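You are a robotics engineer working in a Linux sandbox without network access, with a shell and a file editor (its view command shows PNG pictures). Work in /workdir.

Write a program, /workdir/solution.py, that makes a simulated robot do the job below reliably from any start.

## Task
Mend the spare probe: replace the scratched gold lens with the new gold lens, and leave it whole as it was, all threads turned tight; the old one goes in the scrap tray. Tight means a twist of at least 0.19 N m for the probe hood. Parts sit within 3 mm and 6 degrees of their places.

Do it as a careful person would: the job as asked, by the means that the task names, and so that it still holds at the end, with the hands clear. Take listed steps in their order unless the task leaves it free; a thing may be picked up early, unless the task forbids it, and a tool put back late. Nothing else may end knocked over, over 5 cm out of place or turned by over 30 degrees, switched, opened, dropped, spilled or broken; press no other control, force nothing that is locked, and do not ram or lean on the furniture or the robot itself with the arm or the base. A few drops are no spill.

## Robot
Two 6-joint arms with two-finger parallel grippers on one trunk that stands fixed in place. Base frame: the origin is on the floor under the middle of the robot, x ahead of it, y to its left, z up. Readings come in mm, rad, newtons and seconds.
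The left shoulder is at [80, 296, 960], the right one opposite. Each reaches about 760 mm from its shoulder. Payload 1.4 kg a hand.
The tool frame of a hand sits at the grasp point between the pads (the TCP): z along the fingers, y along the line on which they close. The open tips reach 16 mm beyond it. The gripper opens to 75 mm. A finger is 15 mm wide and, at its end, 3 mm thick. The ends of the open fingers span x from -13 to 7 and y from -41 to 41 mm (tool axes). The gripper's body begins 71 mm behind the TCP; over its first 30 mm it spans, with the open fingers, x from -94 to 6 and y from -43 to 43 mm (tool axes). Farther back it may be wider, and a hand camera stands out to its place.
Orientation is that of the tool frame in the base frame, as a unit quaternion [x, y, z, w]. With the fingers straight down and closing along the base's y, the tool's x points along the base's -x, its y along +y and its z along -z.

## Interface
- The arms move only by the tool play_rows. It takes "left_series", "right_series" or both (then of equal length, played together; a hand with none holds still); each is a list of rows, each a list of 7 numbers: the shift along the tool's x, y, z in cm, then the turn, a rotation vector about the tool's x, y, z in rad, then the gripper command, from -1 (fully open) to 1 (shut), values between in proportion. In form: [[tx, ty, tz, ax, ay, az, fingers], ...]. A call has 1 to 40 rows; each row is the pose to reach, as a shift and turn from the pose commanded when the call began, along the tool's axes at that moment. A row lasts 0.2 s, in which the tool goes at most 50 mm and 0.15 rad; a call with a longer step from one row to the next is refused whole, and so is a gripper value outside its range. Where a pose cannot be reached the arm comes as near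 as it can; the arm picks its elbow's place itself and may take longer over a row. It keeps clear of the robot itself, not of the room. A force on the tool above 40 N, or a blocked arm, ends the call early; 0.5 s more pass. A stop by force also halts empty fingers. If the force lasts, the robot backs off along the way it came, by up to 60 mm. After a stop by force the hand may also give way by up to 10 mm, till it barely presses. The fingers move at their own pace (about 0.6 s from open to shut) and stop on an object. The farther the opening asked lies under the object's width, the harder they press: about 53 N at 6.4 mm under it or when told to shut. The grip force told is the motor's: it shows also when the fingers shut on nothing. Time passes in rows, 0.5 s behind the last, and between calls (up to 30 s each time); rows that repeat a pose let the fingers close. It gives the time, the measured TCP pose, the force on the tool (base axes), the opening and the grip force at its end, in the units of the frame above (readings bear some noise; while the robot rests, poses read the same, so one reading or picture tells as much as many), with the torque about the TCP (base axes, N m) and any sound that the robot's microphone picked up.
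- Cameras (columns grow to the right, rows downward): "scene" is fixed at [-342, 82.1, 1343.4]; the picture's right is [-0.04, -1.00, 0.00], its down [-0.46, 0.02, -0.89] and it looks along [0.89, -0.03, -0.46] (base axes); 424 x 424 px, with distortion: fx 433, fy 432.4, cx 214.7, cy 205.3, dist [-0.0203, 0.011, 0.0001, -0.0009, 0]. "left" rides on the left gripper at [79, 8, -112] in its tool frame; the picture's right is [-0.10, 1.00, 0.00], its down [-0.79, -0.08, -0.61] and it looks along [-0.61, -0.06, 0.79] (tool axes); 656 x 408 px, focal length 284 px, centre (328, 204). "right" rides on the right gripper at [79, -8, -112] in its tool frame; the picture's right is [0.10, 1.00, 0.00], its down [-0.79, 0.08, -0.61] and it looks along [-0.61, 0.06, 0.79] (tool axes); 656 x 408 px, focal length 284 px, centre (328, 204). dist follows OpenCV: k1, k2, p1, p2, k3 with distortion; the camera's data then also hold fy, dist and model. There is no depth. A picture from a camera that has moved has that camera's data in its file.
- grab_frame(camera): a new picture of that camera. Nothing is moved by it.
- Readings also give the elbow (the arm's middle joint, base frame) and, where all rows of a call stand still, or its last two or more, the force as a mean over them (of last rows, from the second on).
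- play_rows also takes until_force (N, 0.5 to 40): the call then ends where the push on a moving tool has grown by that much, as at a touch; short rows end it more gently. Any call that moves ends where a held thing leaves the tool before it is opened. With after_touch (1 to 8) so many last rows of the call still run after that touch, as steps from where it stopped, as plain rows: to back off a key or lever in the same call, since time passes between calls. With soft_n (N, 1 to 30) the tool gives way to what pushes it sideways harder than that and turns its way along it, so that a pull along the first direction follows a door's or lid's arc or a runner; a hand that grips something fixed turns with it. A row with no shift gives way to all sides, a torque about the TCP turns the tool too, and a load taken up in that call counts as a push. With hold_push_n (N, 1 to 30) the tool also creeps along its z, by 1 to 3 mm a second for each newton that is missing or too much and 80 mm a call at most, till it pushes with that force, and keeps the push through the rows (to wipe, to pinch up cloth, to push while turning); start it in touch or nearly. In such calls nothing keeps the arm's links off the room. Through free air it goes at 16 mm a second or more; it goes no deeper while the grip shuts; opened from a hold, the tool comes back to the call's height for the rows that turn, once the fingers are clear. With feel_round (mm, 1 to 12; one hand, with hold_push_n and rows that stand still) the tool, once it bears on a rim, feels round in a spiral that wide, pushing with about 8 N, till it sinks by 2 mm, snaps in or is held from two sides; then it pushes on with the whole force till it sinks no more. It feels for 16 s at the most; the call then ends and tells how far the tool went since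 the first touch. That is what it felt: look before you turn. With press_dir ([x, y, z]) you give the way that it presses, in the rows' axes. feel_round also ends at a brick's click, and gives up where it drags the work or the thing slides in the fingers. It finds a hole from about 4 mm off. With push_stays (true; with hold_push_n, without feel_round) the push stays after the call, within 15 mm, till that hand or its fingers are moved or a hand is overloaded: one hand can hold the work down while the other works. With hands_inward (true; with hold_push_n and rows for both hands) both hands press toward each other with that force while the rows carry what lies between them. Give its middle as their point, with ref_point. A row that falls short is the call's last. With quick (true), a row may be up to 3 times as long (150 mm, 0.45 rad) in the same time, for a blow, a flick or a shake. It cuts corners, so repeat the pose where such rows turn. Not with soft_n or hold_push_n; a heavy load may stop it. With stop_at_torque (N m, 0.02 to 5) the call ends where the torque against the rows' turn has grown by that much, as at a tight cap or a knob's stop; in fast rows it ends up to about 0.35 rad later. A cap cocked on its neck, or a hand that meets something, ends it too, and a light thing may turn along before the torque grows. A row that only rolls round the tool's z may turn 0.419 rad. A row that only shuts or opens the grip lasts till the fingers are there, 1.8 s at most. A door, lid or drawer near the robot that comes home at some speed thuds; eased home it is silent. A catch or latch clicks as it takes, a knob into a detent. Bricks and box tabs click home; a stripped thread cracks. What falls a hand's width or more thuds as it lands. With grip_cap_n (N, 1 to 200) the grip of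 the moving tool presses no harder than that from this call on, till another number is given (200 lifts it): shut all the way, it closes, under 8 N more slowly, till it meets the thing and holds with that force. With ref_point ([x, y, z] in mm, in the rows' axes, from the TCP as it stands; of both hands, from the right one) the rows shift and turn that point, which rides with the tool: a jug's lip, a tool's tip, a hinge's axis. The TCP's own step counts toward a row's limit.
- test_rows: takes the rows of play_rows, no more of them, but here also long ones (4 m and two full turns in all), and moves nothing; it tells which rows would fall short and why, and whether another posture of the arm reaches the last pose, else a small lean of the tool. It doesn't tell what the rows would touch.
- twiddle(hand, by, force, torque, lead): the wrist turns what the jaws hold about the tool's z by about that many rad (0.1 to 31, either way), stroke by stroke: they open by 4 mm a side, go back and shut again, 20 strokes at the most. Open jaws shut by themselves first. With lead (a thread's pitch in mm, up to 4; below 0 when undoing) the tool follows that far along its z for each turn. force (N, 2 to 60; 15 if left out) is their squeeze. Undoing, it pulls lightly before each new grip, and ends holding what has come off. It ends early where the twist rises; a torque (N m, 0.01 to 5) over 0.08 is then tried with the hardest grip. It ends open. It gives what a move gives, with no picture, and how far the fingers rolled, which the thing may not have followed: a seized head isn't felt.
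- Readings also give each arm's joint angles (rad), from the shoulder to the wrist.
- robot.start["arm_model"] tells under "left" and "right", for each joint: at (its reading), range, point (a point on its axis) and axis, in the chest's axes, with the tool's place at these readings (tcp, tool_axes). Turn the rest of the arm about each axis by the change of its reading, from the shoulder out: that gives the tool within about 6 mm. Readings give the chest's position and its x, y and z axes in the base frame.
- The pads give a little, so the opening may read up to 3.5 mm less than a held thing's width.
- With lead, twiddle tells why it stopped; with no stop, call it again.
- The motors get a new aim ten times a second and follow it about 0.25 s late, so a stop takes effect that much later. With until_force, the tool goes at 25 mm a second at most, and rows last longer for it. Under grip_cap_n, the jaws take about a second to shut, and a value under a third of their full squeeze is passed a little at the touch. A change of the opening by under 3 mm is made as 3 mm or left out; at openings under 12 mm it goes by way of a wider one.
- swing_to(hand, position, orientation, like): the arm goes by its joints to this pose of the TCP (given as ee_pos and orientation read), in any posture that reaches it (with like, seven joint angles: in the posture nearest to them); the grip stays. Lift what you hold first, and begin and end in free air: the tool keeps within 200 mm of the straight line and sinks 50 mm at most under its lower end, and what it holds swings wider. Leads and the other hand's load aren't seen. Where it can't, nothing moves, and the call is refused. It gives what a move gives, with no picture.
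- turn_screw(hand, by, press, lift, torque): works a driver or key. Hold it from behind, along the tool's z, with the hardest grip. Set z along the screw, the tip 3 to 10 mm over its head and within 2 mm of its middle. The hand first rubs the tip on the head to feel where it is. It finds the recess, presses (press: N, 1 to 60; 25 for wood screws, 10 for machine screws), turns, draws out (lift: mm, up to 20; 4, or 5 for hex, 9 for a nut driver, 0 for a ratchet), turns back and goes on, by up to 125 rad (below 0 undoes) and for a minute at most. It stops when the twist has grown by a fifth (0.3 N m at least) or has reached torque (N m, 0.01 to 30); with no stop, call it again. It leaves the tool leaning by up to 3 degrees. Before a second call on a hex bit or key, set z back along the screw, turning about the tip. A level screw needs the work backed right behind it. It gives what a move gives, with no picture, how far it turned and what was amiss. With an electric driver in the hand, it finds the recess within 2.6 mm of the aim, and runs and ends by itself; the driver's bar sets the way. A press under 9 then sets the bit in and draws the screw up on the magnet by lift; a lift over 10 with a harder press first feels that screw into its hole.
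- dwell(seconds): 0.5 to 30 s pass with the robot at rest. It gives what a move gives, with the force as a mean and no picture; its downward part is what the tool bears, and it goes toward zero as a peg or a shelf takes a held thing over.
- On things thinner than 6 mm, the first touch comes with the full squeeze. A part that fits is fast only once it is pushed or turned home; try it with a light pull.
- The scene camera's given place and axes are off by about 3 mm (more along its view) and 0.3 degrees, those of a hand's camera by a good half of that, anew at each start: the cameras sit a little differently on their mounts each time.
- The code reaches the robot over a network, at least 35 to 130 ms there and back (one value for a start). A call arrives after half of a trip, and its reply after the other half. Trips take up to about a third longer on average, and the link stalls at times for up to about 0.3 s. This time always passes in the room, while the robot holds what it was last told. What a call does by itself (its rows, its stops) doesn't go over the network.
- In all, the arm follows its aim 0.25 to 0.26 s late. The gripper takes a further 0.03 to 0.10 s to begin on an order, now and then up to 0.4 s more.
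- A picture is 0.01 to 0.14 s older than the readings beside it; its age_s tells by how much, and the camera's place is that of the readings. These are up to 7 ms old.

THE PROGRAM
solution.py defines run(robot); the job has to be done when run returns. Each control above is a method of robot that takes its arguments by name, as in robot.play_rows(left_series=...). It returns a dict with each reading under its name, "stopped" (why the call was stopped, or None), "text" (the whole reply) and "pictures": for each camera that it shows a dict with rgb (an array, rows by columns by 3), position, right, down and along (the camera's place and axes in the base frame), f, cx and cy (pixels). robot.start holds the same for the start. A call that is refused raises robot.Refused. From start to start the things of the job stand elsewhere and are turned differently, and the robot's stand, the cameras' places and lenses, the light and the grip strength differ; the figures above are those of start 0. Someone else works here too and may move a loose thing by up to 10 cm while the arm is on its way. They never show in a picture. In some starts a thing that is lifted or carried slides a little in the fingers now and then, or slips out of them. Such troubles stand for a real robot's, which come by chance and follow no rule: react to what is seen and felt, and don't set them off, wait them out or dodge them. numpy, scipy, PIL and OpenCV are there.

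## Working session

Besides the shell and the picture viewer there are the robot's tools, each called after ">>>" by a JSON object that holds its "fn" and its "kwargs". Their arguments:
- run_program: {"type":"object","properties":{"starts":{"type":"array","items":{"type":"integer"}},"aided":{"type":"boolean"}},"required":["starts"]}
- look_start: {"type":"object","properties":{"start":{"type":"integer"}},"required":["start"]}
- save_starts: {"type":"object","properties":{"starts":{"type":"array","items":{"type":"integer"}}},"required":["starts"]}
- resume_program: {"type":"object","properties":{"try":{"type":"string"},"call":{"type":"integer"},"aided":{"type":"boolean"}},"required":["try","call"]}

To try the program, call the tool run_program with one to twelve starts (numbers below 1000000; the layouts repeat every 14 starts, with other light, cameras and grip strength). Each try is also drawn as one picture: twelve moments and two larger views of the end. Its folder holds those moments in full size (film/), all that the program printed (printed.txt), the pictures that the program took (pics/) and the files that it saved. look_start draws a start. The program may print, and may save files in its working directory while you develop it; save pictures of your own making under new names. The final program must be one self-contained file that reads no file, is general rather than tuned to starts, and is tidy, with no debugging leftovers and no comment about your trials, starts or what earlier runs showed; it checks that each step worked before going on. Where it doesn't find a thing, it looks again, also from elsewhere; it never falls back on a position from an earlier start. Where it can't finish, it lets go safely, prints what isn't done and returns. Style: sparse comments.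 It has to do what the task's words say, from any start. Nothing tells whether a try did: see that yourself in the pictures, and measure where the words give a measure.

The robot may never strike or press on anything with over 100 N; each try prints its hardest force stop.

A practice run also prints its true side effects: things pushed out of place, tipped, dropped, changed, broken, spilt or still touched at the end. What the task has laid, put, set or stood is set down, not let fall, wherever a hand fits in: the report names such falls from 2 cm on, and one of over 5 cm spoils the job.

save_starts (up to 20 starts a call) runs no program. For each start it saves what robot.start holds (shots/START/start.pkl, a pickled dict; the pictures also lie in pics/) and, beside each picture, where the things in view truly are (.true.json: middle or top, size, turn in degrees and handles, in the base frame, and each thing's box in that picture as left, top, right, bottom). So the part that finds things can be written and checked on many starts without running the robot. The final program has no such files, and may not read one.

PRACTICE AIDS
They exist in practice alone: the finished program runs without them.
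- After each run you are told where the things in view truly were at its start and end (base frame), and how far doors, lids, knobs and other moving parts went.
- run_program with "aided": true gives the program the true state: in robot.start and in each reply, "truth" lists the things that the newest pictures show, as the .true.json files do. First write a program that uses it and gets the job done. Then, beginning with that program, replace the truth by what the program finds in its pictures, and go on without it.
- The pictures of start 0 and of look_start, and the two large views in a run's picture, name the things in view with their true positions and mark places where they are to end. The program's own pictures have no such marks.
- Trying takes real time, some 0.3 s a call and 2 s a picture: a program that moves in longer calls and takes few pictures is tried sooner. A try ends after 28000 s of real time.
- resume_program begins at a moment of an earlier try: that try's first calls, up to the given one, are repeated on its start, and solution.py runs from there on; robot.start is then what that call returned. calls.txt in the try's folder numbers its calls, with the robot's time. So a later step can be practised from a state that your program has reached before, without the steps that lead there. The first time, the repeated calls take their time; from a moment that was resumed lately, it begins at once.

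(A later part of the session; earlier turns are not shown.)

```bash
cd /workdir; cat src/p2_eye.py
```

```text
# ---------------------------------------------------------------- shapes

def circle(z, r, n, at=(0, 0)):
    a = (np.arange(n) + 0.5) * 2 * np.pi / n
    return np.c_[at[0] + r * np.cos(a), at[1] + r * np.sin(a), np.full(n, z)], np.c_[-np.sin(a), np.cos(a), 0 * a]


def line(p, q, n):
    p, q = np.array(p, float), np.array(q, float)
    return np.linspace(p, q, n + 2)[1:-1], np.tile((q - p) / norm(q - p), (n, 1))


class Shape:
    """A turned part: solids (z0, z1, r0, r1), rims (z, r) and straight flanks (z0, z1, r)."""

    def __init__(self, solids, rims=(), flanks=()):
        self.solids, self.rims, self.flanks = list(solids), list(rims), list(flanks)

    def put(self, other, z, seen=True):
        self.solids += [(a + z, b + z, r, s) for a, b, r, s in other.solids]
        if seen:
            self.rims += [(a + z, r) for a, r in other.rims]
            self.flanks += [(a + z, b + z, r) for a, b, r in other.flanks]
        return self

    def curves(self, eye):
        found = [circle(z, r, 48) for z, r in self.rims]
        for z0, z1, r in self.flanks:
            for side in (-1, 1):
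                a = np.arctan2(eye[1], eye[0]) + side * np.arccos(min(0.99, r / norm(eye[:2])))
                x, y = r * np.cos(a), r * np.sin(a)
                found.append(line([x, y, z0], [x, y, z1], int((z1 - z0) / 3)))
        return found

    def edges(self, eye):
        """Points on the edges that are seen from the eye, and the edges' directions."""
        X, D = (np.vstack(part) for part in zip(*self.curves(eye)))
        rays = X[:, None] + ((eye - X) / norm(eye - X, axis=1, keepdims=True))[:, None] * np.geomspace(1, 160, 70)[:, None]
        r = norm(rays[..., :2], axis=2) - np.where(norm(X[:, :2], axis=1, keepdims=True) > 28, 1.2, -0.15)
        seen = np.ones(len(X), bool)
        for z0, z1, r0, r1 in self.solids:
            seen &= ~(r < np.interp(rays[..., 2], [z0 + 0.1, z1 - 0.1], [r0, r1], left=-9, right=-9)).any(1)
        return X[seen], D[seen]

    def hull(self):
        return np.vstack([circle(z, r, 24)[0] for z0, z1, r0, r1 in self.solids for z, r in ((z0, r0), (z1, r1))])


PLATE, PLATE_TOP = np.array([44.3, 34.4]), 6.7
SCREWS = np.array([[1, 1], [-1, 1], [-1, -1], [1, -1]]) * [36.15, 26.1]
SEAT, RING_STEP, SPIGOT = 74.7, 15.0, 6.0
HOOD_TOP, HOOD_HEIGHT, THREAD = 129.4, 64.8, 4.0

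RING = Shape([(-15, 0, 15, 15), (-21, -15, 11, 11)], [(-0.2, 15), (-0.2, 11.3), (-15, 15)], [(-15, 0, 15)])
HOOD = Shape([(-64.8, -7.15, 22.2, 22.2), (-7.15, 0, 22.2, 14.1)],
             [(0, 8.68), (0, 14.1), (-7.15, 22.2), (-64.8, 22.2)], [(-64.8, -48, 22.2)])
TOPPLED_RING = Shape([], [(-15, 11), (-21, 11), (-21, 8.5)], [(-21, -15, 11)]).put(RING, 0)
TOPPLED_HOOD = Shape([], [(-64.8, 20.8)], [(-48, -7.15, 22.2)]).put(HOOD, 0)


class Probe(Shape):
    """The probe's fixed body, in a frame on the table under its axis."""

    def __init__(self, rings=0):
        super().__init__([(PLATE_TOP, 21.15, 26.85, 26.85), (21.15, 67, 20.75, 20.75), (67, SEAT, 20.75, 16.5)],
                         [(21.15, 26.85), (21.15, 20.75)], [(21.15, 64, 20.75)])
        if rings:
            top = SEAT + rings * RING_STEP
            self.solids += [(SEAT, top, 15, 15)]
            self.rims += [(SEAT + k * RING_STEP, 15) for k in range(rings)] + [(top - 0.2, 15), (top - 0.2, 11.3)]
            self.flanks += [(SEAT, top, 15)]

    def curves(self, eye):
        found = super().curves(eye)
        corners = np.c_[np.sign(SCREWS) * PLATE, np.full(4, PLATE_TOP)]
        for k, screw in enumerate(SCREWS):
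            found.append(line(corners[k], corners[k - 1], 12))
            X, D = circle(PLATE_TOP, 3.3, 20, screw)
            X[(X[:, :2] - screw) @ (eye[:2] - screw) < 0, 2] += 4.6
            found.append((X, D))
        return found


# ---------------------------------------------------------------- pictures

FINGER = [(5, -1, 17), (-11, -1, 17), (5, 4.5, 17), (-11, 4.5, 17), (7, -1, -71), (-70, -1, -71),
          (7, 24, -71), (-70, 24, -71), (7, 14, -30)]
HAND = [(x, y, z) for x in (7, -94) for y in (-62, 62) for z in (-66, -90)]
# lowest and highest hue, least saturation
COLOURS = {"gold": (33, 80, 0.25), "orange": (8, 32, 0.5), "red": (315, 370, 0.3), "blue": (208, 240, 0.52)}


class View:
    """A picture of the hand camera, and where that camera was."""

    def __init__(self, picture, arm):
        self.rgb = cv2.GaussianBlur(picture["rgb"].astype(np.float32), (0, 0), 0.6)
        self.f, self.centre = picture["f"], np.array([picture["cx"], picture["cy"]])
        axes = Rotation.from_matrix(np.c_[picture["right"], picture["down"], picture["along"]]).as_matrix()
        self.camera = pose(picture["position"], axes)
        self.q, self.mount = arm.q, inv(arm.reading) @ self.camera
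        self.frame = cv2.erode(np.ones(self.rgb.shape[:2], np.uint8), np.ones((7, 7)), borderValue=0)
        self.open = self.frame.copy()
        for side in (-1, 1):
            self.cover(apply(arm.reading, np.add(FINGER, [0, arm.width / 2, 0]) * [1, side, 1]))
        self.cover(apply(arm.reading, HAND))

    def project(self, X):
        Y = apply(inv(self.camera), X)
        return self.centre + self.f * Y[..., :2] / np.maximum(Y[..., 2:], 5)

    def on_level(self, u, z):
        ray = np.c_[(np.reshape(u, (-1, 2)) - self.centre) / self.f, np.ones(np.size(u) // 2)] @ self.camera[:3, :3].T
        return self.camera[:3, 3] + ray * (z - self.camera[2, 3]) / np.minimum(ray[:, 2:], -0.02)

    def cover(self, X):
        hull = cv2.convexHull(np.round(self.project(X)).astype(np.int32))
        cv2.fillConvexPoly(self.open, hull, 0)
        cv2.polylines(self.open, [hull], True, 0, 5)

    def pick(self, image, u):
        """An image's values at some points; 0 outside it."""
        x, y = np.moveaxis(np.round(u).astype(int), -1, 0)
        inside = (x >= 0) & (x < image.shape[1]) & (y >= 0) & (y < image.shape[0])
        return image[y * inside, x * inside] * inside

    def outline(self, shape, T):
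        X, D = shape.edges(apply(inv(T), self.camera[:3, 3]))
        u = self.project(apply(T, X))
        along = self.project(apply(T, X + 0.1 * D)) - u
        along /= norm(along, axis=1)[:, None] + 1e-9
        seen = self.pick(self.open, u) > 0
        return X[seen], u[seen], along[seen] @ [[0, 1], [-1, 0]]

    def nearest_edges(self, u, normal, reach):
        d = np.arange(-reach - 1, reach + 1.01, 0.5)
        profile = 0
        for k in (-1, 0, 1):
            m = (u[:, None] + d[:, None] * normal[:, None] + k * normal[:, None, ::-1] * [1, -1]).astype(np.float32)
            profile = profile + cv2.remap(self.rgb, m[..., 0], m[..., 1], cv2.INTER_CUBIC) / 3
        slope = norm(profile[:, 2:] - profile[:, :-2], axis=2)
        left, middle, right = slope[:, :-2], slope[:, 1:-1], slope[:, 2:]
        merit = ((middle >= right) & (middle > left)) * np.minimum(middle, 30) * np.exp(-1.4 * (d[2:-2] / reach) ** 2)
        best = np.arange(len(u)), merit.argmax(1)
        a, b, c = left[best], middle[best], right[best]
        offset = d[2:-2][best[1]] + 0.25 * np.clip((a - c) / np.minimum(a - 2 * b + c, -1e-6), -1, 1)
        return u + offset[:, None] * normal, np.clip((b - 2.5) / 8, 0, 1) * (merit[best] > 0)

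    def best_shift(self, shape, T, reach):
        """The shift across the view, within about that reach, at which a shape's edges match best."""
        _, u, normal = self.outline(shape, T)
        scale = apply(inv(self.camera), apply(T, shape.hull().mean(0)))[2] / self.f
        reach = int(np.clip(reach / scale, 6, 40))
        pad = ((reach, reach), (reach, reach), (0, 0))
        smooth = cv2.GaussianBlur(self.rgb, (0, 0), 0.8)
        gx, gy = (np.pad(cv2.Sobel(smooth, -1, *d) / 8 * self.open[..., None], pad) for d in ((1, 0), (0, 1)))
        match = np.zeros((2 * reach + 1, 2 * reach + 1))
        for (x, y), (nx, ny) in zip(np.round(u).astype(int), normal):
            box = np.s_[y:y + 2 * reach + 1, x:x + 2 * reach + 1]
            across, along = norm(gx[box] * nx + gy[box] * ny, axis=2), norm(gx[box] * ny - gy[box] * nx, axis=2)
            match += (across - along) / (across + along + 4)
        y, x = np.unravel_index(match.argmax(), match.shape)
        return self.camera[:3, :2] @ [x - reach, y - reach] * scale

    def refine(self, shape, T, spread, d):
        prior, score = inv(spread), 0.0
        information = prior
        for reach in (6, 4, 3, 2, 2):
            X, u, normal = self.outline(shape, nudged(T, d))
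            if len(X) < 30:
                return 0.0, d, spread
            edge, strength = self.nearest_edges(u, normal, reach)

            def misses(d):
                return ((self.project(apply(nudged(T, d), X)) - edge) * normal).sum(1)

            r = misses(d)
            J = np.transpose([(misses(d + e) - r) / e.sum() for e in np.diag([1e-2] * 3 + [1e-4] * 3)])
            for k in range(5):
                weight = strength / (1 + (r / (reach / 5 * (1 + 2 * (k == 0)))) ** 2) / 0.7 ** 2
                information = prior + J.T * weight @ J
                d = d - np.linalg.solve(information, prior @ d + J.T @ (weight * r))
                r = misses(d)
            score = np.mean((np.abs(r) < 0.7) & (strength > 0.1))
        return score, d, inv(information)

    def fit(self, shape, T, spread, reach):
        """Fits a shape's edges near pose T. Gives the share that match, the correction and its spread."""
        best = self.refine(shape, T, spread, np.zeros(6))
        if best[0] < 0.75:
            shift = self.best_shift(shape, T, reach)
            for depth in (0, -4, 4):
                start = np.r_[shift + depth * (T[:3, 3] - self.camera[:3, 3]) / norm(T[:3, 3] - self.camera[:3, 3]), 0, 0, 0]
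                best = max(best, self.refine(shape, T, spread, start), key=lambda fit: fit[0])
        return best

    def dark_spots(self):
        """The middles of round dark spots, and their radii in pixels."""
        grey = self.rgb[..., 1]
        around = cv2.morphologyEx(grey, cv2.MORPH_CLOSE, np.ones((45, 45)))
        dark = ((grey < 0.5 * around) & (self.open > 0)).astype(np.uint8)
        spots = []
        for contour in cv2.findContours(dark, cv2.RETR_LIST, cv2.CHAIN_APPROX_NONE)[0]:
            if len(contour) >= 6:
                (x, y), (a, b), _ = cv2.fitEllipse(contour)
                if 2 < max(a, b) < 70 and min(a, b) > 0.35 * max(a, b) and cv2.contourArea(contour) > 0.6 * a * b:
                    spots.append((x, y, (max(a, b) + 1) / 2))
        return np.reshape(spots, (-1, 3))

    def spots_of(self, spots, z, radius):
        """Where the dark spots of about that radius lie on a level."""
        X = self.on_level(spots[:, :2], z)
        size = spots[:, 2] * apply(inv(self.camera), X)[:, 2] / self.f / radius
        return X[(size > 0.7) & (size < 1.45)]

    def bare_top(self, u):
        """The even, bluish region on which most of these points lie."""
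        light = np.log(cv2.GaussianBlur(self.rgb, (0, 0), 1.5) + 4)
        slope = np.hypot(cv2.Sobel(light, -1, 1, 0), cv2.Sobel(light, -1, 0, 1)).max(2) / 8
        blue = cv2.GaussianBlur(light[..., 2] - light[..., 0], (0, 0), 1.5)
        even = ((slope < 0.028) & (self.open > 0)).astype(np.uint8)
        u = u[self.pick(even, u) > 0]
        if len(u) < 10:
            return 0 * even
        even &= np.abs(blue - np.percentile(self.pick(blue, u), 65)) < 0.09
        labels = cv2.connectedComponents(cv2.morphologyEx(even, cv2.MORPH_OPEN, np.ones((3, 3))), connectivity=4)[1]
        votes = np.bincount(self.pick(labels, u))
        return np.isin(labels, 1 + np.flatnonzero(votes[1:] >= 6)).astype(np.uint8)

    def colour(self, name):
        hue, saturation, value = cv2.split(cv2.cvtColor(cv2.GaussianBlur(self.rgb, (0, 0), 0.8) / 255, cv2.COLOR_RGB2HSV))
        low, high, least = COLOURS[name]
        return (((hue - low) % 360 < high - low) & (saturation > least) & (value > 0.08) & (self.open > 0)).astype(np.uint8)

    def share(self, name, X):
        """How much of the outline round some points has a colour."""
        inside = self.painted(self.project(X))
        return cv2.countNonZero(inside & self.colour(name)) / max(1, cv2.countNonZero(inside))

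    def painted(self, u):
        return cv2.fillConvexPoly(np.zeros_like(self.open), cv2.convexHull(np.round(8 * u).astype(np.int32)), 1, shift=3) & self.open

    def blobs(self, mask, z, least, most):
        """Where the patches of a mask with a radius between two bounds lie on a level."""
        found = []
        for patch in patches(mask, 25):
            middle, radius = cv2.minEnclosingCircle(patch)
            X = self.on_level(middle, z)[0]
            if least < radius * apply(inv(self.camera), X)[2] / self.f < most:
                found.append(X)
        return found

    def fit_box(self, patch, corners):
        """Fits the outline of a box on the table to a patch. Gives their overlap and the box's pose."""
        def placed(x):
            return pose([x[0], x[1], TABLE], turn(UP * x[2] / 50))

        def overlap(x):
            box = self.painted(self.project(apply(placed(x), corners)))
            return cv2.countNonZero(box & seen) / max(1, cv2.countNonZero(box | seen))

        seen, best = self.painted(patch), (0.0, None)
        middle = self.on_level(np.argwhere(seen).mean(0)[::-1], TABLE + corners[:, 2].mean())[0, :2]
        for yaw in np.arange(4) * np.pi / 4:
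            x, step = np.r_[middle, 50 * yaw], 12.0
            while step > 0.7:
                trial = max((x + step * e for e in np.vstack([np.zeros(3), np.eye(3), -np.eye(3)])), key=overlap)
                x, step = trial, step / 2 if (trial == x).all() else step
            best = max(best, (overlap(x), placed(x)), key=lambda fit: fit[0])
        return best


def patches(mask, least):
    """The outlines of a mask's patches, largest first."""
    mask = cv2.morphologyEx(mask, cv2.MORPH_CLOSE, np.ones((3, 3)))
    hulls = [cv2.convexHull(c) for c in cv2.findContours(mask, cv2.RETR_EXTERNAL, cv2.CHAIN_APPROX_SIMPLE)[0]]
    return sorted((h[:, 0] for h in hulls if cv2.contourArea(h) > least), key=cv2.contourArea, reverse=True)


def spread_of(shift, degrees, axes=np.eye(3)):
    A = np.kron(np.eye(2), axes)
    return A @ np.diag(np.r_[shift, np.radians(degrees)] ** 2) @ A.T


class Tracker:
    """A Kalman filter for the probe's place, the joints' offsets and play, and the camera's seat."""

    PLACE, OFFSET, PLAY, SEATING = np.s_[:3], np.s_[3:9], np.s_[9:15], np.s_[15:]
    SLACK = np.array([3, 1, 1.5, 2, 3, 3]) / 1000
    FIRST_GUESS = np.r_[0, 0, 0, np.array([0, -10, 15, -10, 0, 0]) / 1000, np.zeros(12)]
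    FIRST_SPREAD = np.diag(np.r_[60, 60, 0.3, np.array([15, 20, 25, 45, 35, 40]) / 1000, SLACK, 2, 2, 2.5, [0.004] * 3] ** 2)

    def __init__(self, arm):
        self.arm, self.q, self.mount = arm, arm.q, None
        self.x, self.spread = self.FIRST_GUESS, self.FIRST_SPREAD
        arm.error = self.x[self.OFFSET]

    def probe(self, x=None):
        x = self.x if x is None else x
        return pose([x[0], x[1], TABLE], turn(UP * x[2]))

    def camera(self, x=None):
        x = self.x if x is None else x
        return self.arm.chain.pose(self.arm.q + x[self.OFFSET] + x[self.PLAY]) @ self.seat(x)

    def seat(self, x=None):
        return nudged(self.mount, (self.x if x is None else x)[self.SEATING])

    def look(self):
        view = View(self.arm.robot.grab_frame(camera="left")["pictures"]["left"], self.arm)
        self.mount = view.mount if self.mount is None else self.mount
        moved, self.q = np.abs(self.arm.q - self.q), self.arm.q
        keep, noise = np.ones(21), np.zeros(21)
        keep[self.PLAY] = np.exp(-moved / 0.008)
        noise[self.PLAY] = self.SLACK ** 2 * (1.05 - keep[self.PLAY] ** 2)
        noise[self.OFFSET] = (np.array([1, 8, 8, 10, 2, 1]) / 1000 * moved[:4].max()) ** 2
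        self.x, self.spread = self.x * keep, self.spread * np.outer(keep, keep) + np.diag(noise)
        self.arm.error = self.x[self.OFFSET] + self.x[self.PLAY]
        view.camera = self.camera()
        return view

    def recall(self, view):
        """An earlier view, with its camera placed by what is known now."""
        view.camera = self.arm.chain.pose(view.q + self.x[self.OFFSET]) @ self.seat()
        return view

    def measure(self, view, shape, reach=10):
        """Fits the probe in a view; gives the share of edges that match, and the filter's new state."""
        x = self.x.copy()
        T = self.probe(x)
        J = np.transpose([gap(view.camera @ inv(self.camera(x + e)) @ self.probe(x + e), T) / 1e-5 for e in np.eye(21) * 1e-5])
        before = J @ self.spread @ J.T
        score, d, after = view.fit(shape, T, before, reach)
        gain = self.spread @ J.T @ inv(before)
        seen = inv(view.camera) @ nudged(T, d)
        for _ in range(3):
            x += gain @ gap(view.camera @ seen, view.camera @ inv(self.camera(x)) @ self.probe(x))
        return score, x, self.spread - gain @ (before - after) @ gain.T

    def accept(self, view, x, spread):
        self.x, self.spread = x, (spread + spread.T) / 2
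        self.arm.error = x[self.OFFSET] + x[self.PLAY]
        view.camera = self.camera()

    def find_probe(self, view):
        """Looks for the hood's hole above two of the plate's screws."""
        spots, tried, best = view.dark_spots(), [], (0.6,)
        screws = view.spots_of(spots, TABLE + 9, 3.7)[:, :2]
        for hole in view.spots_of(spots, TABLE + HOOD_TOP, 8.7)[:, :2]:
            near = screws[norm(screws - hole, axis=1) < 75]
            for (a, b), (m, n) in itertools.product(itertools.combinations(near, 2), itertools.permutations(SCREWS, 2)):
                yaw = np.arctan2(*(b - a)[::-1]) - np.arctan2(*(n - m)[::-1])
                middle = (a + b) / 2 - turn(UP * yaw)[:2, :2] @ (m + n) / 2
                place = np.r_[middle, (yaw + np.pi / 2) % np.pi - np.pi / 2]
                if abs(norm(b - a) / norm(n - m) - 1) > 0.12 or norm(middle - hole) > 22:
                    continue
                if any(norm((place - old) * [1, 1, 50]) < 8 for old in tried):
                    continue
                tried.append(place)
                tilt = np.r_[(hole - middle) / HOOD_TOP @ [[0, 1], [-1, 0]], 0]
                shape = Probe().put(HOOD, HOOD_TOP)
                score, d, _ = view.refine(shape, self.probe(place), spread_of([20] * 3, [5] * 3), np.r_[0, 0, 0, tilt])
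                if score > best[0] and norm(d[3:5]) < 0.15 and norm(d[:3]) < 35:
                    best = score, place, inv(view.camera) @ nudged(self.probe(place), d)
        if len(best) == 1:
            return False
        x, self.spread = np.r_[best[1], self.FIRST_GUESS[3:]], self.FIRST_SPREAD
        for _ in range(4):
            T = inv(self.camera(x)) @ self.probe(x)
            J = np.transpose([gap(inv(self.camera(x + e)) @ self.probe(x + e), T) / 1e-5 for e in np.eye(21) * 1e-5])
            x += self.spread @ J.T @ np.linalg.solve(J @ self.spread @ J.T, gap(best[2], T))
        self.accept(view, x, self.spread)
        self.accept(view, *self.measure(view, Probe().put(HOOD, HOOD_TOP))[1:])
        return True
```

```bash
cd /workdir; sed -n 1,520p src/p3_job.py
```

```text
# ---------------------------------------------------------------- the job

PINCH = np.array([-2.0, 0.0, 12.5])  # the point between the pads that goes to a part's waist
CELL, MAP_CORNER, MAP_SIZE = 4.0, np.array([240.0, -260.0]), (140, 180)
CELLS = np.dstack([MAP_CORNER + CELL * np.moveaxis(np.indices(MAP_SIZE), 0, -1), np.full(MAP_SIZE, TABLE)])
# distance and bearing from the shoulder, height, pitch of the fingers
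LOOKOUTS = [(300, -2, 1000, 8), (290, -24, 1000, 16), (310, -47, 1000, 10), (430, -32, 990, 20),
            (260, -58, 1000, 8), (250, -34, 1000, 6), (380, -12, 1000, 16), (420, -55, 990, 18)]
TRAY_SIDES, TRAY_HEIGHT, TRAY_FLOOR = np.array([100.0, 85.0]), 24.0, 3.0
TRAY = np.array([(x * a, y * b, z) for a, b in ((50, 39.5), (47, 42.5))
                 for x in (-1, 1) for y in (-1, 1) for z in (0, TRAY_HEIGHT)])
SWINGS = np.radians([0, 15, -15, 30, -30, 45, -45, 60, -60, 80, -80, 100, -100])
QUARTER = np.pi / 2
STROKE_PITCH = np.radians(16)
TIGHT = 0.58  # N m as read: the twist asked for, the wrist's friction and a margin
HOPELESS = -6


def first(pair):
    return pair[0]


def upright(p, heading=0.0):
    return pose(p, turn(UP * heading))


def heading_of(T):
    return np.arctan2(-T[0, 1], T[1, 1])


def toppled(T):
    return T[2, 2] < 0.7


def landing(hold):
    """The tilt at which a part in that hold is set down: as near upright as the hand's pitch allows."""
    lean = np.arctan2(-hold[0, 2], -hold[2, 2])
    rest = next(tilt for tilt in np.array([0, 1, -1, 2, -2]) * QUARTER if abs(lean - tilt) < 1.05)
    return lean - np.clip(lean - rest, -0.66, 0.84)


def hand_points(width):
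    w = width / 2
    edges = [((x0, s * (w + 4), 17), (x1, s * (w + 22), -71)) for x0, x1 in ((6, 7), (-12, -70)) for s in (-1, 1)]
    edges += [((x, -62, z), (x, 62, z)) for x, z in ((7, -66), (-94, -66))]
    edges += [((7, y, -90), (100, y, -100)) for y in (-18, 8, 34)] + [((105, -18, -135), (105, 34, -135))]
    return np.vstack([np.linspace(a, b, 10) for a, b in edges])


def clear_of(X, middle, radius, top):
    """How far some points stay from an upright cylinder on the table."""
    return np.maximum(norm(X[:, :2] - middle[:2], axis=1) - radius, X[:, 2] - top).min()


class Part:
    """A ring of some colour, or the hood. Its foot is the point of the floor under its waist.

    While it is upright, the fingertips reach `depth` under its top.
    """

    def __init__(self, name, colour=None):
        self.name, self.colour = name, colour
        self.shapes = (RING, TOPPLED_RING) if colour else (HOOD, TOPPLED_HOOD)
        self.radius, self.height, self.waist, self.depth = (15, 21, 7.5, 11.5) if colour else (22.2, HOOD_HEIGHT, 33.5, 39)
        self.hull, self.hand = self.shapes[0].hull(), hand_points(2 * self.radius + 18)
        self.at, self.put = None, False  # its pose while it is loose, and whether the hand left it there

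    def shape(self, T):
        return self.shapes[int(toppled(T))]

    def resting(self, foot, heading=0.0, tilt=0.0):
        """Its pose on a floor, with the top tilted toward the heading."""
        R = turn(UP * heading) @ turn([0, tilt, 0])
        return pose(np.r_[foot[:2] + self.waist * R[:2, 2], foot[2] - (self.hull @ R[2]).min()], R)

    def foot(self, T):
        return np.r_[apply(T, -self.waist * UP)[:2], apply(T, self.hull)[:, 2].min()]

    def settled(self, T):
        tilt = np.arctan2(-T[2, 0], T[2, 2])
        return self.resting(self.foot(T), heading_of(T), np.round(tilt / QUARTER) * QUARTER)

    def clearance(self, X, T):
        middle, hull = self.foot(T), apply(T, self.hull)
        return clear_of(X, middle, norm((hull - middle)[:, :2], axis=1).max(), hull[:, 2].max())

    def hold(self, lean):
        """Its pose in the tool's frame, when the fingers lean so much against its axis."""
        R = facing(0, lean).T
        down = self.depth - 3.5 * np.cos(lean) - 8 * np.sin(lean) if 0 < lean < 0.86 else self.waist + 5.5 * (abs(lean) > 2)
        return pose(PINCH + down * R[:, 2], R)

    def grasp(self, top, heading):
        return upright(top, heading) @ inv(self.hold(STROKE_PITCH))

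    def fit(self, view, T, spread, reach):
        """Fits it near a pose; gives the share of edges that match and the correction."""
        score, d, _ = view.fit(self.shape(T), T, spread, reach)
        return score * (d @ inv(spread) @ d < 20), d


class Job:
    def __init__(self, robot):
        self.robot = robot
        self.arm = Arm(robot)
        self.eye = Tracker(self.arm)
        self.hood, self.old, self.new = Part("hood"), Part("scratched lens", "gold"), Part("new lens", "gold")
        self.stack = [self.old, Part("blue ring", "blue"), Part("red ring", "red"), self.hood]  # from the bottom up
        self.parts, self.wanted = self.stack + [self.new], []
        self.turns, self.tight = 0.0, False  # how far the hood is undone
        self.probe_known, self.tray = False, None
        self.table, self.unseen = np.zeros(MAP_SIZE, np.uint8), np.zeros(MAP_SIZE)
        self.held = self.hold = self.doubt = None

    # ---- where things are

    def on_probe(self, height):
        return self.eye.probe()[:3, 3] + height * UP

    def near_probe(self, T):
        return norm(T[:2, 3] - self.eye.x[:2]) < 15

    def seat_height(self, part):
        if part is self.hood:
            return HOOD_TOP + np.clip(self.turns, 0, THREAD)
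        return SEAT + RING_STEP * (1 + (self.stack + [part]).index(part))

    def seat(self, part):
        return self.on_probe(self.seat_height(part) - part.height)

    def loose(self, but=None):
        return [part for part in self.parts if part.at is not None and part is not but]

    def forget(self, part):
        self.stack, part.at = [other for other in self.stack if other is not part], None

    def probe_shape(self):
        if self.hood in self.stack:
            return Probe().put(HOOD, self.seat_height(self.hood), seen=self.turns == 0)
        return Probe(len(self.stack))

    def in_tray(self, p):
        return self.tray is not None and (np.abs(apply(inv(self.tray), p)[:2]) < TRAY_SIDES / 2 - 6).all()

    def old_in_tray(self):
        return self.old.at is not None and self.in_tray(self.old.foot(self.old.at))

    def look(self, probe=True):
        view = self.eye.look()
        if self.held:
            self.refit_hold(view)
        if probe and self.probe_known:
            score, x, spread = self.eye.measure(view, self.probe_shape())
            if score > 0.55:
                self.eye.accept(view, x, spread)
        if self.held:
            self.hold = self.eye.seat() @ view.held
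        return view

    def refit_hold(self, view):
        """Finds how the held part sits in the fingers; it is taken to have tipped only if that fits far better."""
        T, clear = self.arm.tool @ self.hold, view.open
        view.open = view.frame
        axes, shape = upright(UP, heading_of(T))[:3, :3], self.held.shapes[int(self.hold[0, 2] > 0 or self.hold[2, 2] > 0)]
        firm, tipped = (view.fit(shape, T, spread_of([3, 1.5, 3], [0.5, tip, 0.1], axes), 8) for tip in (0.5, 6))
        score, d, _ = tipped if tipped[0] > firm[0] + 0.12 else firm
        view.open, view.hold_seen = clear, score > 0.5
        if view.hold_seen:
            T = nudged(T, d)
        view.held = inv(view.camera) @ T
        view.cover(apply(T, self.held.hull))

    def refit(self, view, part, T, slack=6.0):
        """The pose of a part that rests near pose T, or None."""
        score, d = part.fit(view, T, spread_of([slack, slack, 2.5], [0.7, 0.7, 0.1 + 3 * toppled(T)]), 2.5 * slack)
        return part.settled(nudged(T, d)) if score > 0.55 else None

    def check_probe(self, view, part):
        """Notes whether a part sits on the probe or only lies on top of it; False if it is not there."""
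        for rise in (0, SPIGOT):
            T = part.resting(self.seat(part) + rise * UP)
            score, d = part.fit(view, T, spread_of([1 + rise / 3] * 2 + [2], [2, 2, 0.1]), 4)
            log("check_probe", part.name, rise, score, d[:3], np.degrees(d[3:5]), part.colour and view.share(part.colour, apply(T, part.hull)))
            if score > 0.55 and abs(d[2]) < 6 and (part is self.hood or view.share(part.colour, apply(T, part.hull)) > 0.05):
                self.forget(part)
                if abs(rise + d[2]) < 2.5 and norm(d[:2]) < 2.5 and norm(d[3:5]) < 0.08 or part is self.hood and self.turns < THREAD:
                    self.stack.append(part)
                else:
                    part.at = part.settled(nudged(T, d))
                return True
        return False

    def hide_tall(self, view):
        view.cover(apply(self.eye.probe(), self.probe_shape().hull()))
        if self.hood.at is not None:
            view.cover(apply(self.hood.at, self.hood.hull))
        return view

    def candidates(self, view, part, near):
        """The places in a view where a part may have its foot, nearest first."""
        self.hide_tall(view)
        if part.colour:
            places = view.blobs(view.colour(part.colour), TABLE + 12, 9, 28)
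        else:
            places = list(view.spots_of(view.dark_spots(), TABLE + part.height, 8.7))
        feet = [np.r_[p[:2], TABLE + TRAY_FLOOR * self.in_tray(p)] for p in places if self.unseen_depth(p[None]) < 15]
        return sorted((foot for foot in feet if not self.taken(foot, part)), key=lambda foot: norm((foot - near)[:2]))

    def taken(self, foot, part):
        if part is self.new and self.old_in_tray() and self.in_tray(foot):
            return True
        return any(norm((other.foot(other.at) - foot)[:2]) < 22 for other in self.loose(part))

    def spot(self, view, part, near):
        """The pose of a part that stands upright somewhere in a view, or None."""
        fits = (self.refit(view, part, part.resting(foot), 8) for foot in self.candidates(view, part, near))
        return next((T for T in fits if T is not None), None)

    def spot_tray(self, view):
        """Gives the share of the tray that shows in a view, and its pose."""
        for patch in patches(self.hide_tall(view).colour("orange"), 200)[:2]:
            overlap, T = view.fit_box(patch, TRAY)
            if overlap > 0.78:
                return view.pick(view.open, view.project(apply(T, TRAY))).mean(), T
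        return 0.0, None

    def notice(self, view):
        """Notes where the tray and the loose parts in a view have been moved to; tells whether the tray shows."""
        share, tray = self.spot_tray(view)
        if share >= 0.4:
            if self.old_in_tray():
                self.old.at = pose((tray - self.tray)[:3, 3]) @ self.old.at
            self.tray = tray
        for part in self.loose(but=self.old):
            in_sight = view.pick(view.open, view.project(apply(part.at, part.hull))).mean() > 0.8
            if in_sight and self.refit(view, part, part.at) is None:
                T = self.spot(view, part, part.at[:3, 3])
                part.at = part.at if T is None else T
        return share >= 0.4

    def map_table(self, view):
        """Adds the bare table in a view to the map. Unseen ground beyond the probe may have things on it."""
        around = view.project(apply(self.eye.probe(), np.vstack([circle(0, r, 40)[0] for r in (70, 90)])))
        self.table |= view.pick(view.bare_top(around), view.project(CELLS))
        seen = cv2.morphologyEx(self.table, cv2.MORPH_CLOSE, cv2.getStructuringElement(cv2.MORPH_ELLIPSE, (41, 41)))
        beyond = norm(CELLS[..., :2], axis=2) > norm(self.eye.x[:2])
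        self.unseen = CELL * cv2.distanceTransform((1 - seen) & beyond, cv2.DIST_L2, 5)

    def unseen_depth(self, X):
        cells = np.clip(np.round((X[:, :2] - MAP_CORNER) / CELL).astype(int), 0, np.subtract(MAP_SIZE, 1))
        return (self.unseen[tuple(cells.T)] - 0.3 * (X[:, 2] - TABLE)).max()

    def lookouts(self):
        for r, bearing, z, pitch in LOOKOUTS:
            bearing = np.radians(bearing)
            yield pose(np.r_[self.arm.chain.point[0, :2] + r * turn(UP * bearing)[:2, 0], z], facing(bearing, np.radians(pitch)))

    def look_around(self):
        self.arm.jaws(20)
        for goal in self.lookouts():
            self.travel(goal)
            yield self.look()

    def find_probe(self):
        """Goes from lookout to lookout till two of them agree on the probe; gives the views."""
        views, guessed = [], False
        for view in self.look_around():
            views.append(view)
            if guessed and not self.probe_known:
                score, x, spread = self.eye.measure(view, self.probe_shape(), 28)
                self.probe_known = score > 0.6
                if self.probe_known:
                    self.eye.accept(view, x, spread)
            if not self.probe_known:
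                guessed = self.eye.find_probe(view) or guessed
            if self.probe_known and len(views) >= 4:
                return views
        raise Trouble("the probe was not found")

    def survey(self):
        """Finds the probe, the bare table, the tray and the new lens."""
        views = self.find_probe()
        self.arm.jaws(70)
        for share in (0.15, 0.85, 0.5):  # views from three sides tell the joints' offsets
            self.travel(self.at_hood(np.interp(share, [0, 1], self.stroke_ends()), 64))
            self.look()
        for view in map(self.eye.recall, views):
            self.map_table(view)
        shown = 0.0
        for k, view in enumerate(itertools.chain(views, self.look_around())):
            if k >= len(views):
                self.map_table(view)
            shown, self.tray = max((shown, self.tray), self.spot_tray(view), key=first)
            if (T := self.spot(view, self.new, self.on_probe(0))) is not None:
                self.new.at = T
            if k + 1 >= len(views) and shown >= 0.4 and self.new.at is not None:
                return
        raise Trouble("the tray or the new lens was not found")

    def close_looks(self, foot):
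        """Looks down on a place from up to three sides."""
        arm, X = self.arm, hand_points(20)
        arm.jaws(20)
        for swings in np.radians([(0, 20, -20), (70, 45, 100), (-70, -45, -100)]):
            for height, pitch, swing in itertools.product((100, 140, 190), (0.1, 0.3, 0.5), swings):
                R = facing(arm.chain.bearing(foot) + swing, pitch)
                goal = pose(foot + height * (UP - (pitch - 0.1) * R[:3, 2] * [2, 2, 0]), R)
                hand, sight = apply(goal, X), np.linspace((goal @ self.eye.mount)[:3, 3], foot, 20)[:-5]
                if self.clearance(hand) > 26 and self.unseen_depth(hand) < -15 and self.clearance(sight) > 12 and arm.room(goal) > 0.05:
                    self.travel(goal)
                    yield self.look()
                    break

    def identify(self, part, foot):
        return None

    def locate(self, part, near):
        """Looks for a part from where the hand is, then from the lookouts."""
        self.forget(part)
        tried = []
        for view in itertools.chain([self.look()], self.look_around()):
            if self.check_probe(view, part):
                return
            for foot in self.candidates(view, part, near)[:3]:
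                if sum(norm(foot - other) < 20 for other in tried) < 2:
                    tried.append(foot)
                    part.at = self.identify(part, foot)
                    if part.at is not None:
                        return
        raise Trouble(f"the {part.name} was not found")

    # ---- where the hand may go

    def clearance(self, X, but=None, probe=True):
        """How far some points stay from the things on the table."""
        gaps = [np.inf] + [part.clearance(X, part.at) for part in self.loose(but)]
        if self.probe_known and probe:
            top = TABLE + (self.seat_height(self.stack[-1]) if self.stack else SEAT)
            outside = (np.abs(apply(inv(self.eye.probe()), X)[:, :2]) - PLATE).max(1)
            gaps += [clear_of(X, self.eye.x, 24, top), np.maximum(outside, X[:, 2] - TABLE - PLATE_TOP).min()]
        if self.tray is not None:
            outside = (np.abs(apply(inv(self.tray), X)[:, :2]) - TRAY_SIDES / 2 + 2).max(1)
            gaps.append(np.maximum(np.abs(outside) - 2, X[:, 2] - TABLE - TRAY_HEIGHT).min())
        return min(gaps)

    def travel(self, goal):
        """Goes to a pose, as high over the things on the way as they need."""
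        arm, X, end = self.arm, hand_points(self.arm.width), self.arm.solve(goal)
        if end is None:
            raise Trouble("a place is out of the arm's reach")
        if self.held:
            X = np.vstack([X, apply(self.hold, self.held.hull)])
        d = gap(goal, arm.tool)
        n = 3 + int(max(norm(d[:3]) / 15, np.abs(end - arm.q).max() / 0.1))
        line = [arm.chain.pose(q + arm.error) for q in np.linspace(arm.q, end, n)]
        heights = np.array([T[2, 3] for T in line])
        apart = np.abs(np.arange(n) - np.arange(n)[:, None]) * norm(d[:2]) / (n - 1)
        for margin in (26, 18, 10):
            lift = np.array([self.lift_needed(apply(T, X), margin) for T in line])
            roof = (np.where(lift > 0, heights + lift, 0) - 1.2 * np.maximum(apart - 20, 0)).max(1)
            path = [raised(T, max(0, z - T[2, 3])) for T, z in zip(line, roof)]
            if all(arm.room(T) > -0.06 for T in path):
                break
        if roof[0] > heights[0] + 6:
            arm.move(path[0], 10)
            arm.settle(path[0], 4, 3)
        arm.follow(path[1:])
        if roof[-1] > heights[-1] + 6:
            arm.move(goal, 10)

    def lift_needed(self, X, margin):
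        return next(dz for dz in itertools.count(0, 4)
                    if min(self.clearance(X + dz * UP), X[:, 2].min() + dz - TABLE) > margin)

    def merit(self, part, T, hold):
        """How well the hand gets at a part in pose T with that hold: 12 at best, at a pinch below 0."""
        tool = T @ inv(hold)
        X = apply(tool, part.hand)
        room = min(self.arm.room(tool), self.arm.room(raised(tool, part.depth + 40)) + 0.04)
        merit = min(12, self.clearance(X, part, not self.near_probe(T)) - 5, 50 * np.sign(room) * np.sqrt(abs(room)) - 12.5)
        return merit - np.clip(0.3 * self.unseen_depth(X), 0, 6)

    def best_pose(self, part, foot, hold):
        """The merit and pose of a part at a place, turned to suit the hand. A part laid flat never faces away."""
        best, tilt = (-np.inf, None), landing(hold)
        for swing in SWINGS:
            most = 12 - 3.8 * abs(swing)
            if most > best[0] and not (abs(tilt - QUARTER) < 0.5 and abs(swing) < 1.3):
                T = part.resting(foot, self.arm.chain.bearing(foot) + swing, tilt)
                best = max(best, (min(most, self.merit(part, T, hold)), T), key=first)
        return best

    def best_hold(self, part, feet):
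        """The hold with which the hand best gets at an upright part in all these places, and its merit."""
        best = (-np.inf,)
        for lean in np.radians(np.arange(16, 49, 4)):
            if 12 - 12 * lean > best[0]:
                merit = min(self.best_pose(part, foot, part.hold(lean))[0] for foot in feet)
                best = max(best, (merit - 12 * lean, merit, part.hold(lean)), key=first)
        return best[1:]

    def scrap_spot(self):
        """The tray's middle, or a place in it nearer to the arm if that is far off."""
        middle, shoulder = self.tray[:2, 3], self.arm.chain.point[0, :2]
        distance = norm(middle - shoulder)
        return np.r_[middle + (shoulder - middle) / distance * np.clip((distance - 590) / 2, 0, 12), TABLE + TRAY_FLOOR]

    def free_spot(self, part, hold=None):
        """A place on the table that is out of the way of all that is still to do."""
        busy = []
        for other, foot in [(other, other.foot(other.at)) for other in self.loose(part)] + [(self.old, self.scrap_spot())]:
            usual = self.best_hold(other, [foot])[1]
            busy.append(apply(self.best_pose(other, foot, usual)[1] @ inv(usual), other.hand))
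        edge = cv2.distanceTransform(cv2.morphologyEx(self.table, cv2.MORPH_CLOSE, np.ones((3, 3))), cv2.DIST_L2, 5) * CELL
        ranked = []
        for cell in map(tuple, np.argwhere(edge[::3, ::3] > part.radius + 14) * 3):
            foot = CELLS[cell]
            apart = self.clearance(foot[None], part)
            if apart > part.radius + 20 and clear_of(np.vstack(busy), foot, part.radius, TABLE + part.height) > 12:
                far = 0.15 * norm(foot - self.on_probe(0)) + 0.4 * max(0, self.arm.chain.distance(foot) - 490)
                ranked.append((min(apart, 75) + 0.7 * min(edge[cell], 60) - far, foot))
        best = (HOPELESS, None)
        for _, foot in sorted(ranked, key=first, reverse=True)[:120:3]:
            merit = first(self.best_hold(part, [foot]) if hold is None else self.best_pose(part, foot, hold))
            best = max(best, (merit, foot), key=first)
            if merit >= 6.5:
                break
        if best[1] is None:
            raise Trouble(f"there is no room on the table for the {part.name}")
        return best[1]

    # ---- taking and putting

    def pick(self, part, T, hold):
        """Grips a part that is in pose T, and lifts it."""
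        arm, on_probe = self.arm, self.near_probe(T)

        def aim(height, slack):
            nonlocal T
            view = self.look(on_probe)
            T = part.resting(self.seat(part), heading_of(T)) if part in self.stack else self.refit(view, part, T, slack)
            if T is None:
                raise Trouble(f"the {part.name} is not where it was")
            return raised(T @ inv(hold), height)

        arm.jaws(2 * part.radius + 26)
        self.travel(raised(T @ inv(hold), part.depth + 26 + 8 * toppled(T)))
        arm.settle(aim(part.depth + 18, 7), 2)
        arm.move(raised(T @ inv(hold), 10), 8)
        arm.glide(aim(0.5, 3), 4)
        arm.settle(aim(0, 3), 0.6)
        hold = inv(arm.tool) @ T
        hold[1, 3] = 0
        if not arm.clamp(2 * part.radius, 25):
            raise Trouble(f"the fingers missed the {part.name}")
        start, part.put = arm.tool, False
        if on_probe and not arm.glide(raised(start, 9), 3, 7):
            raise Trouble(f"the {part.name} does not come off")
        self.held, self.hold = part, hold
        self.forget(part)
        if on_probe and part is self.hood:
            arm.glide(raised(start, 66), 7, 12)
        else:
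            arm.move(raised(start, 25), 6)
        if not self.look(on_probe).hold_seen and not toppled(T):
            raise Trouble(f"the {part.name} is not seen in the fingers")

    def take(self, part, target):
        """Picks up an upright part so that the hand also gets to the target with it."""
        foot = self.seat(part) if part in self.stack else part.foot(part.at)
        merit, hold = self.best_hold(part, [foot, target])
        if merit < HOPELESS:
            raise Trouble(f"the hand cannot get at the {part.name}")
        self.pick(part, self.best_pose(part, foot, hold)[1], hold)

    def carrying(self, T, above=0.0):
        return raised(T @ inv(self.hold), above)

    def held_height(self):
        return (self.arm.tool @ self.hold)[2, 3]

    def release(self):
        arm, part = self.arm, self.held
        arm.relax()
        part.at, part.put, self.held = part.settled(arm.tool @ self.hold), True, None
        arm.jaws(2 * part.radius + 16)
        arm.move(raised(arm.tool, part.depth + 20), 8)

    def lower(self, T, beyond, step, enough):
        """Lets the held part down to pose T and beyond till it bears on something; tells how far it stays above T."""
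        for push in (4.5, 7):
            if self.held_height() > T[2, 3] + enough:
                self.arm.glide(self.carrying(T, -beyond), step, push)
        log("lowered", (self.arm.tool @ self.hold - T)[:3, 3])
        return self.held_height() - T[2, 3]

    def set_down(self, foot, anyhow=False):
        arm, part, scrap = self.arm, self.held, self.in_tray(foot)
        T = self.best_pose(part, foot, self.hold)[1]
        self.travel(self.carrying(T, 50 if scrap else 35))
        tray_seen = self.notice(self.look(False))
        if scrap:
            if not tray_seen or norm(self.scrap_spot() - foot) > 25:
                raise Trouble("the tray is not where it was")
            T = pose(self.scrap_spot() - foot) @ T
            arm.settle(self.carrying(T, 35), 3, 3)
        elif self.clearance(foot[None]) < part.radius + 10:
            raise Trouble(f"the place for the {part.name} is taken")
        arm.move(self.carrying(T, 14), 8)
        above = self.lower(T, 18, 3, 5)
        if above > 10 and part.colour and self.stack and not toppled(T) and not anyhow:
            part.depth -= 2
            self.insert()
            raise Trouble(f"the {part.name} met something too early, maybe with a second ring under it, and was put back")
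        if above < -15 or above > 10 and not anyhow:
            raise Trouble(f"the {part.name} does not come to rest at the table's height")
        self.release()
        part.at[2, 3] = part.settled(T)[2, 3]
        part.at = self.refit(self.look(False), part, part.at)
        if part.at is None:
```

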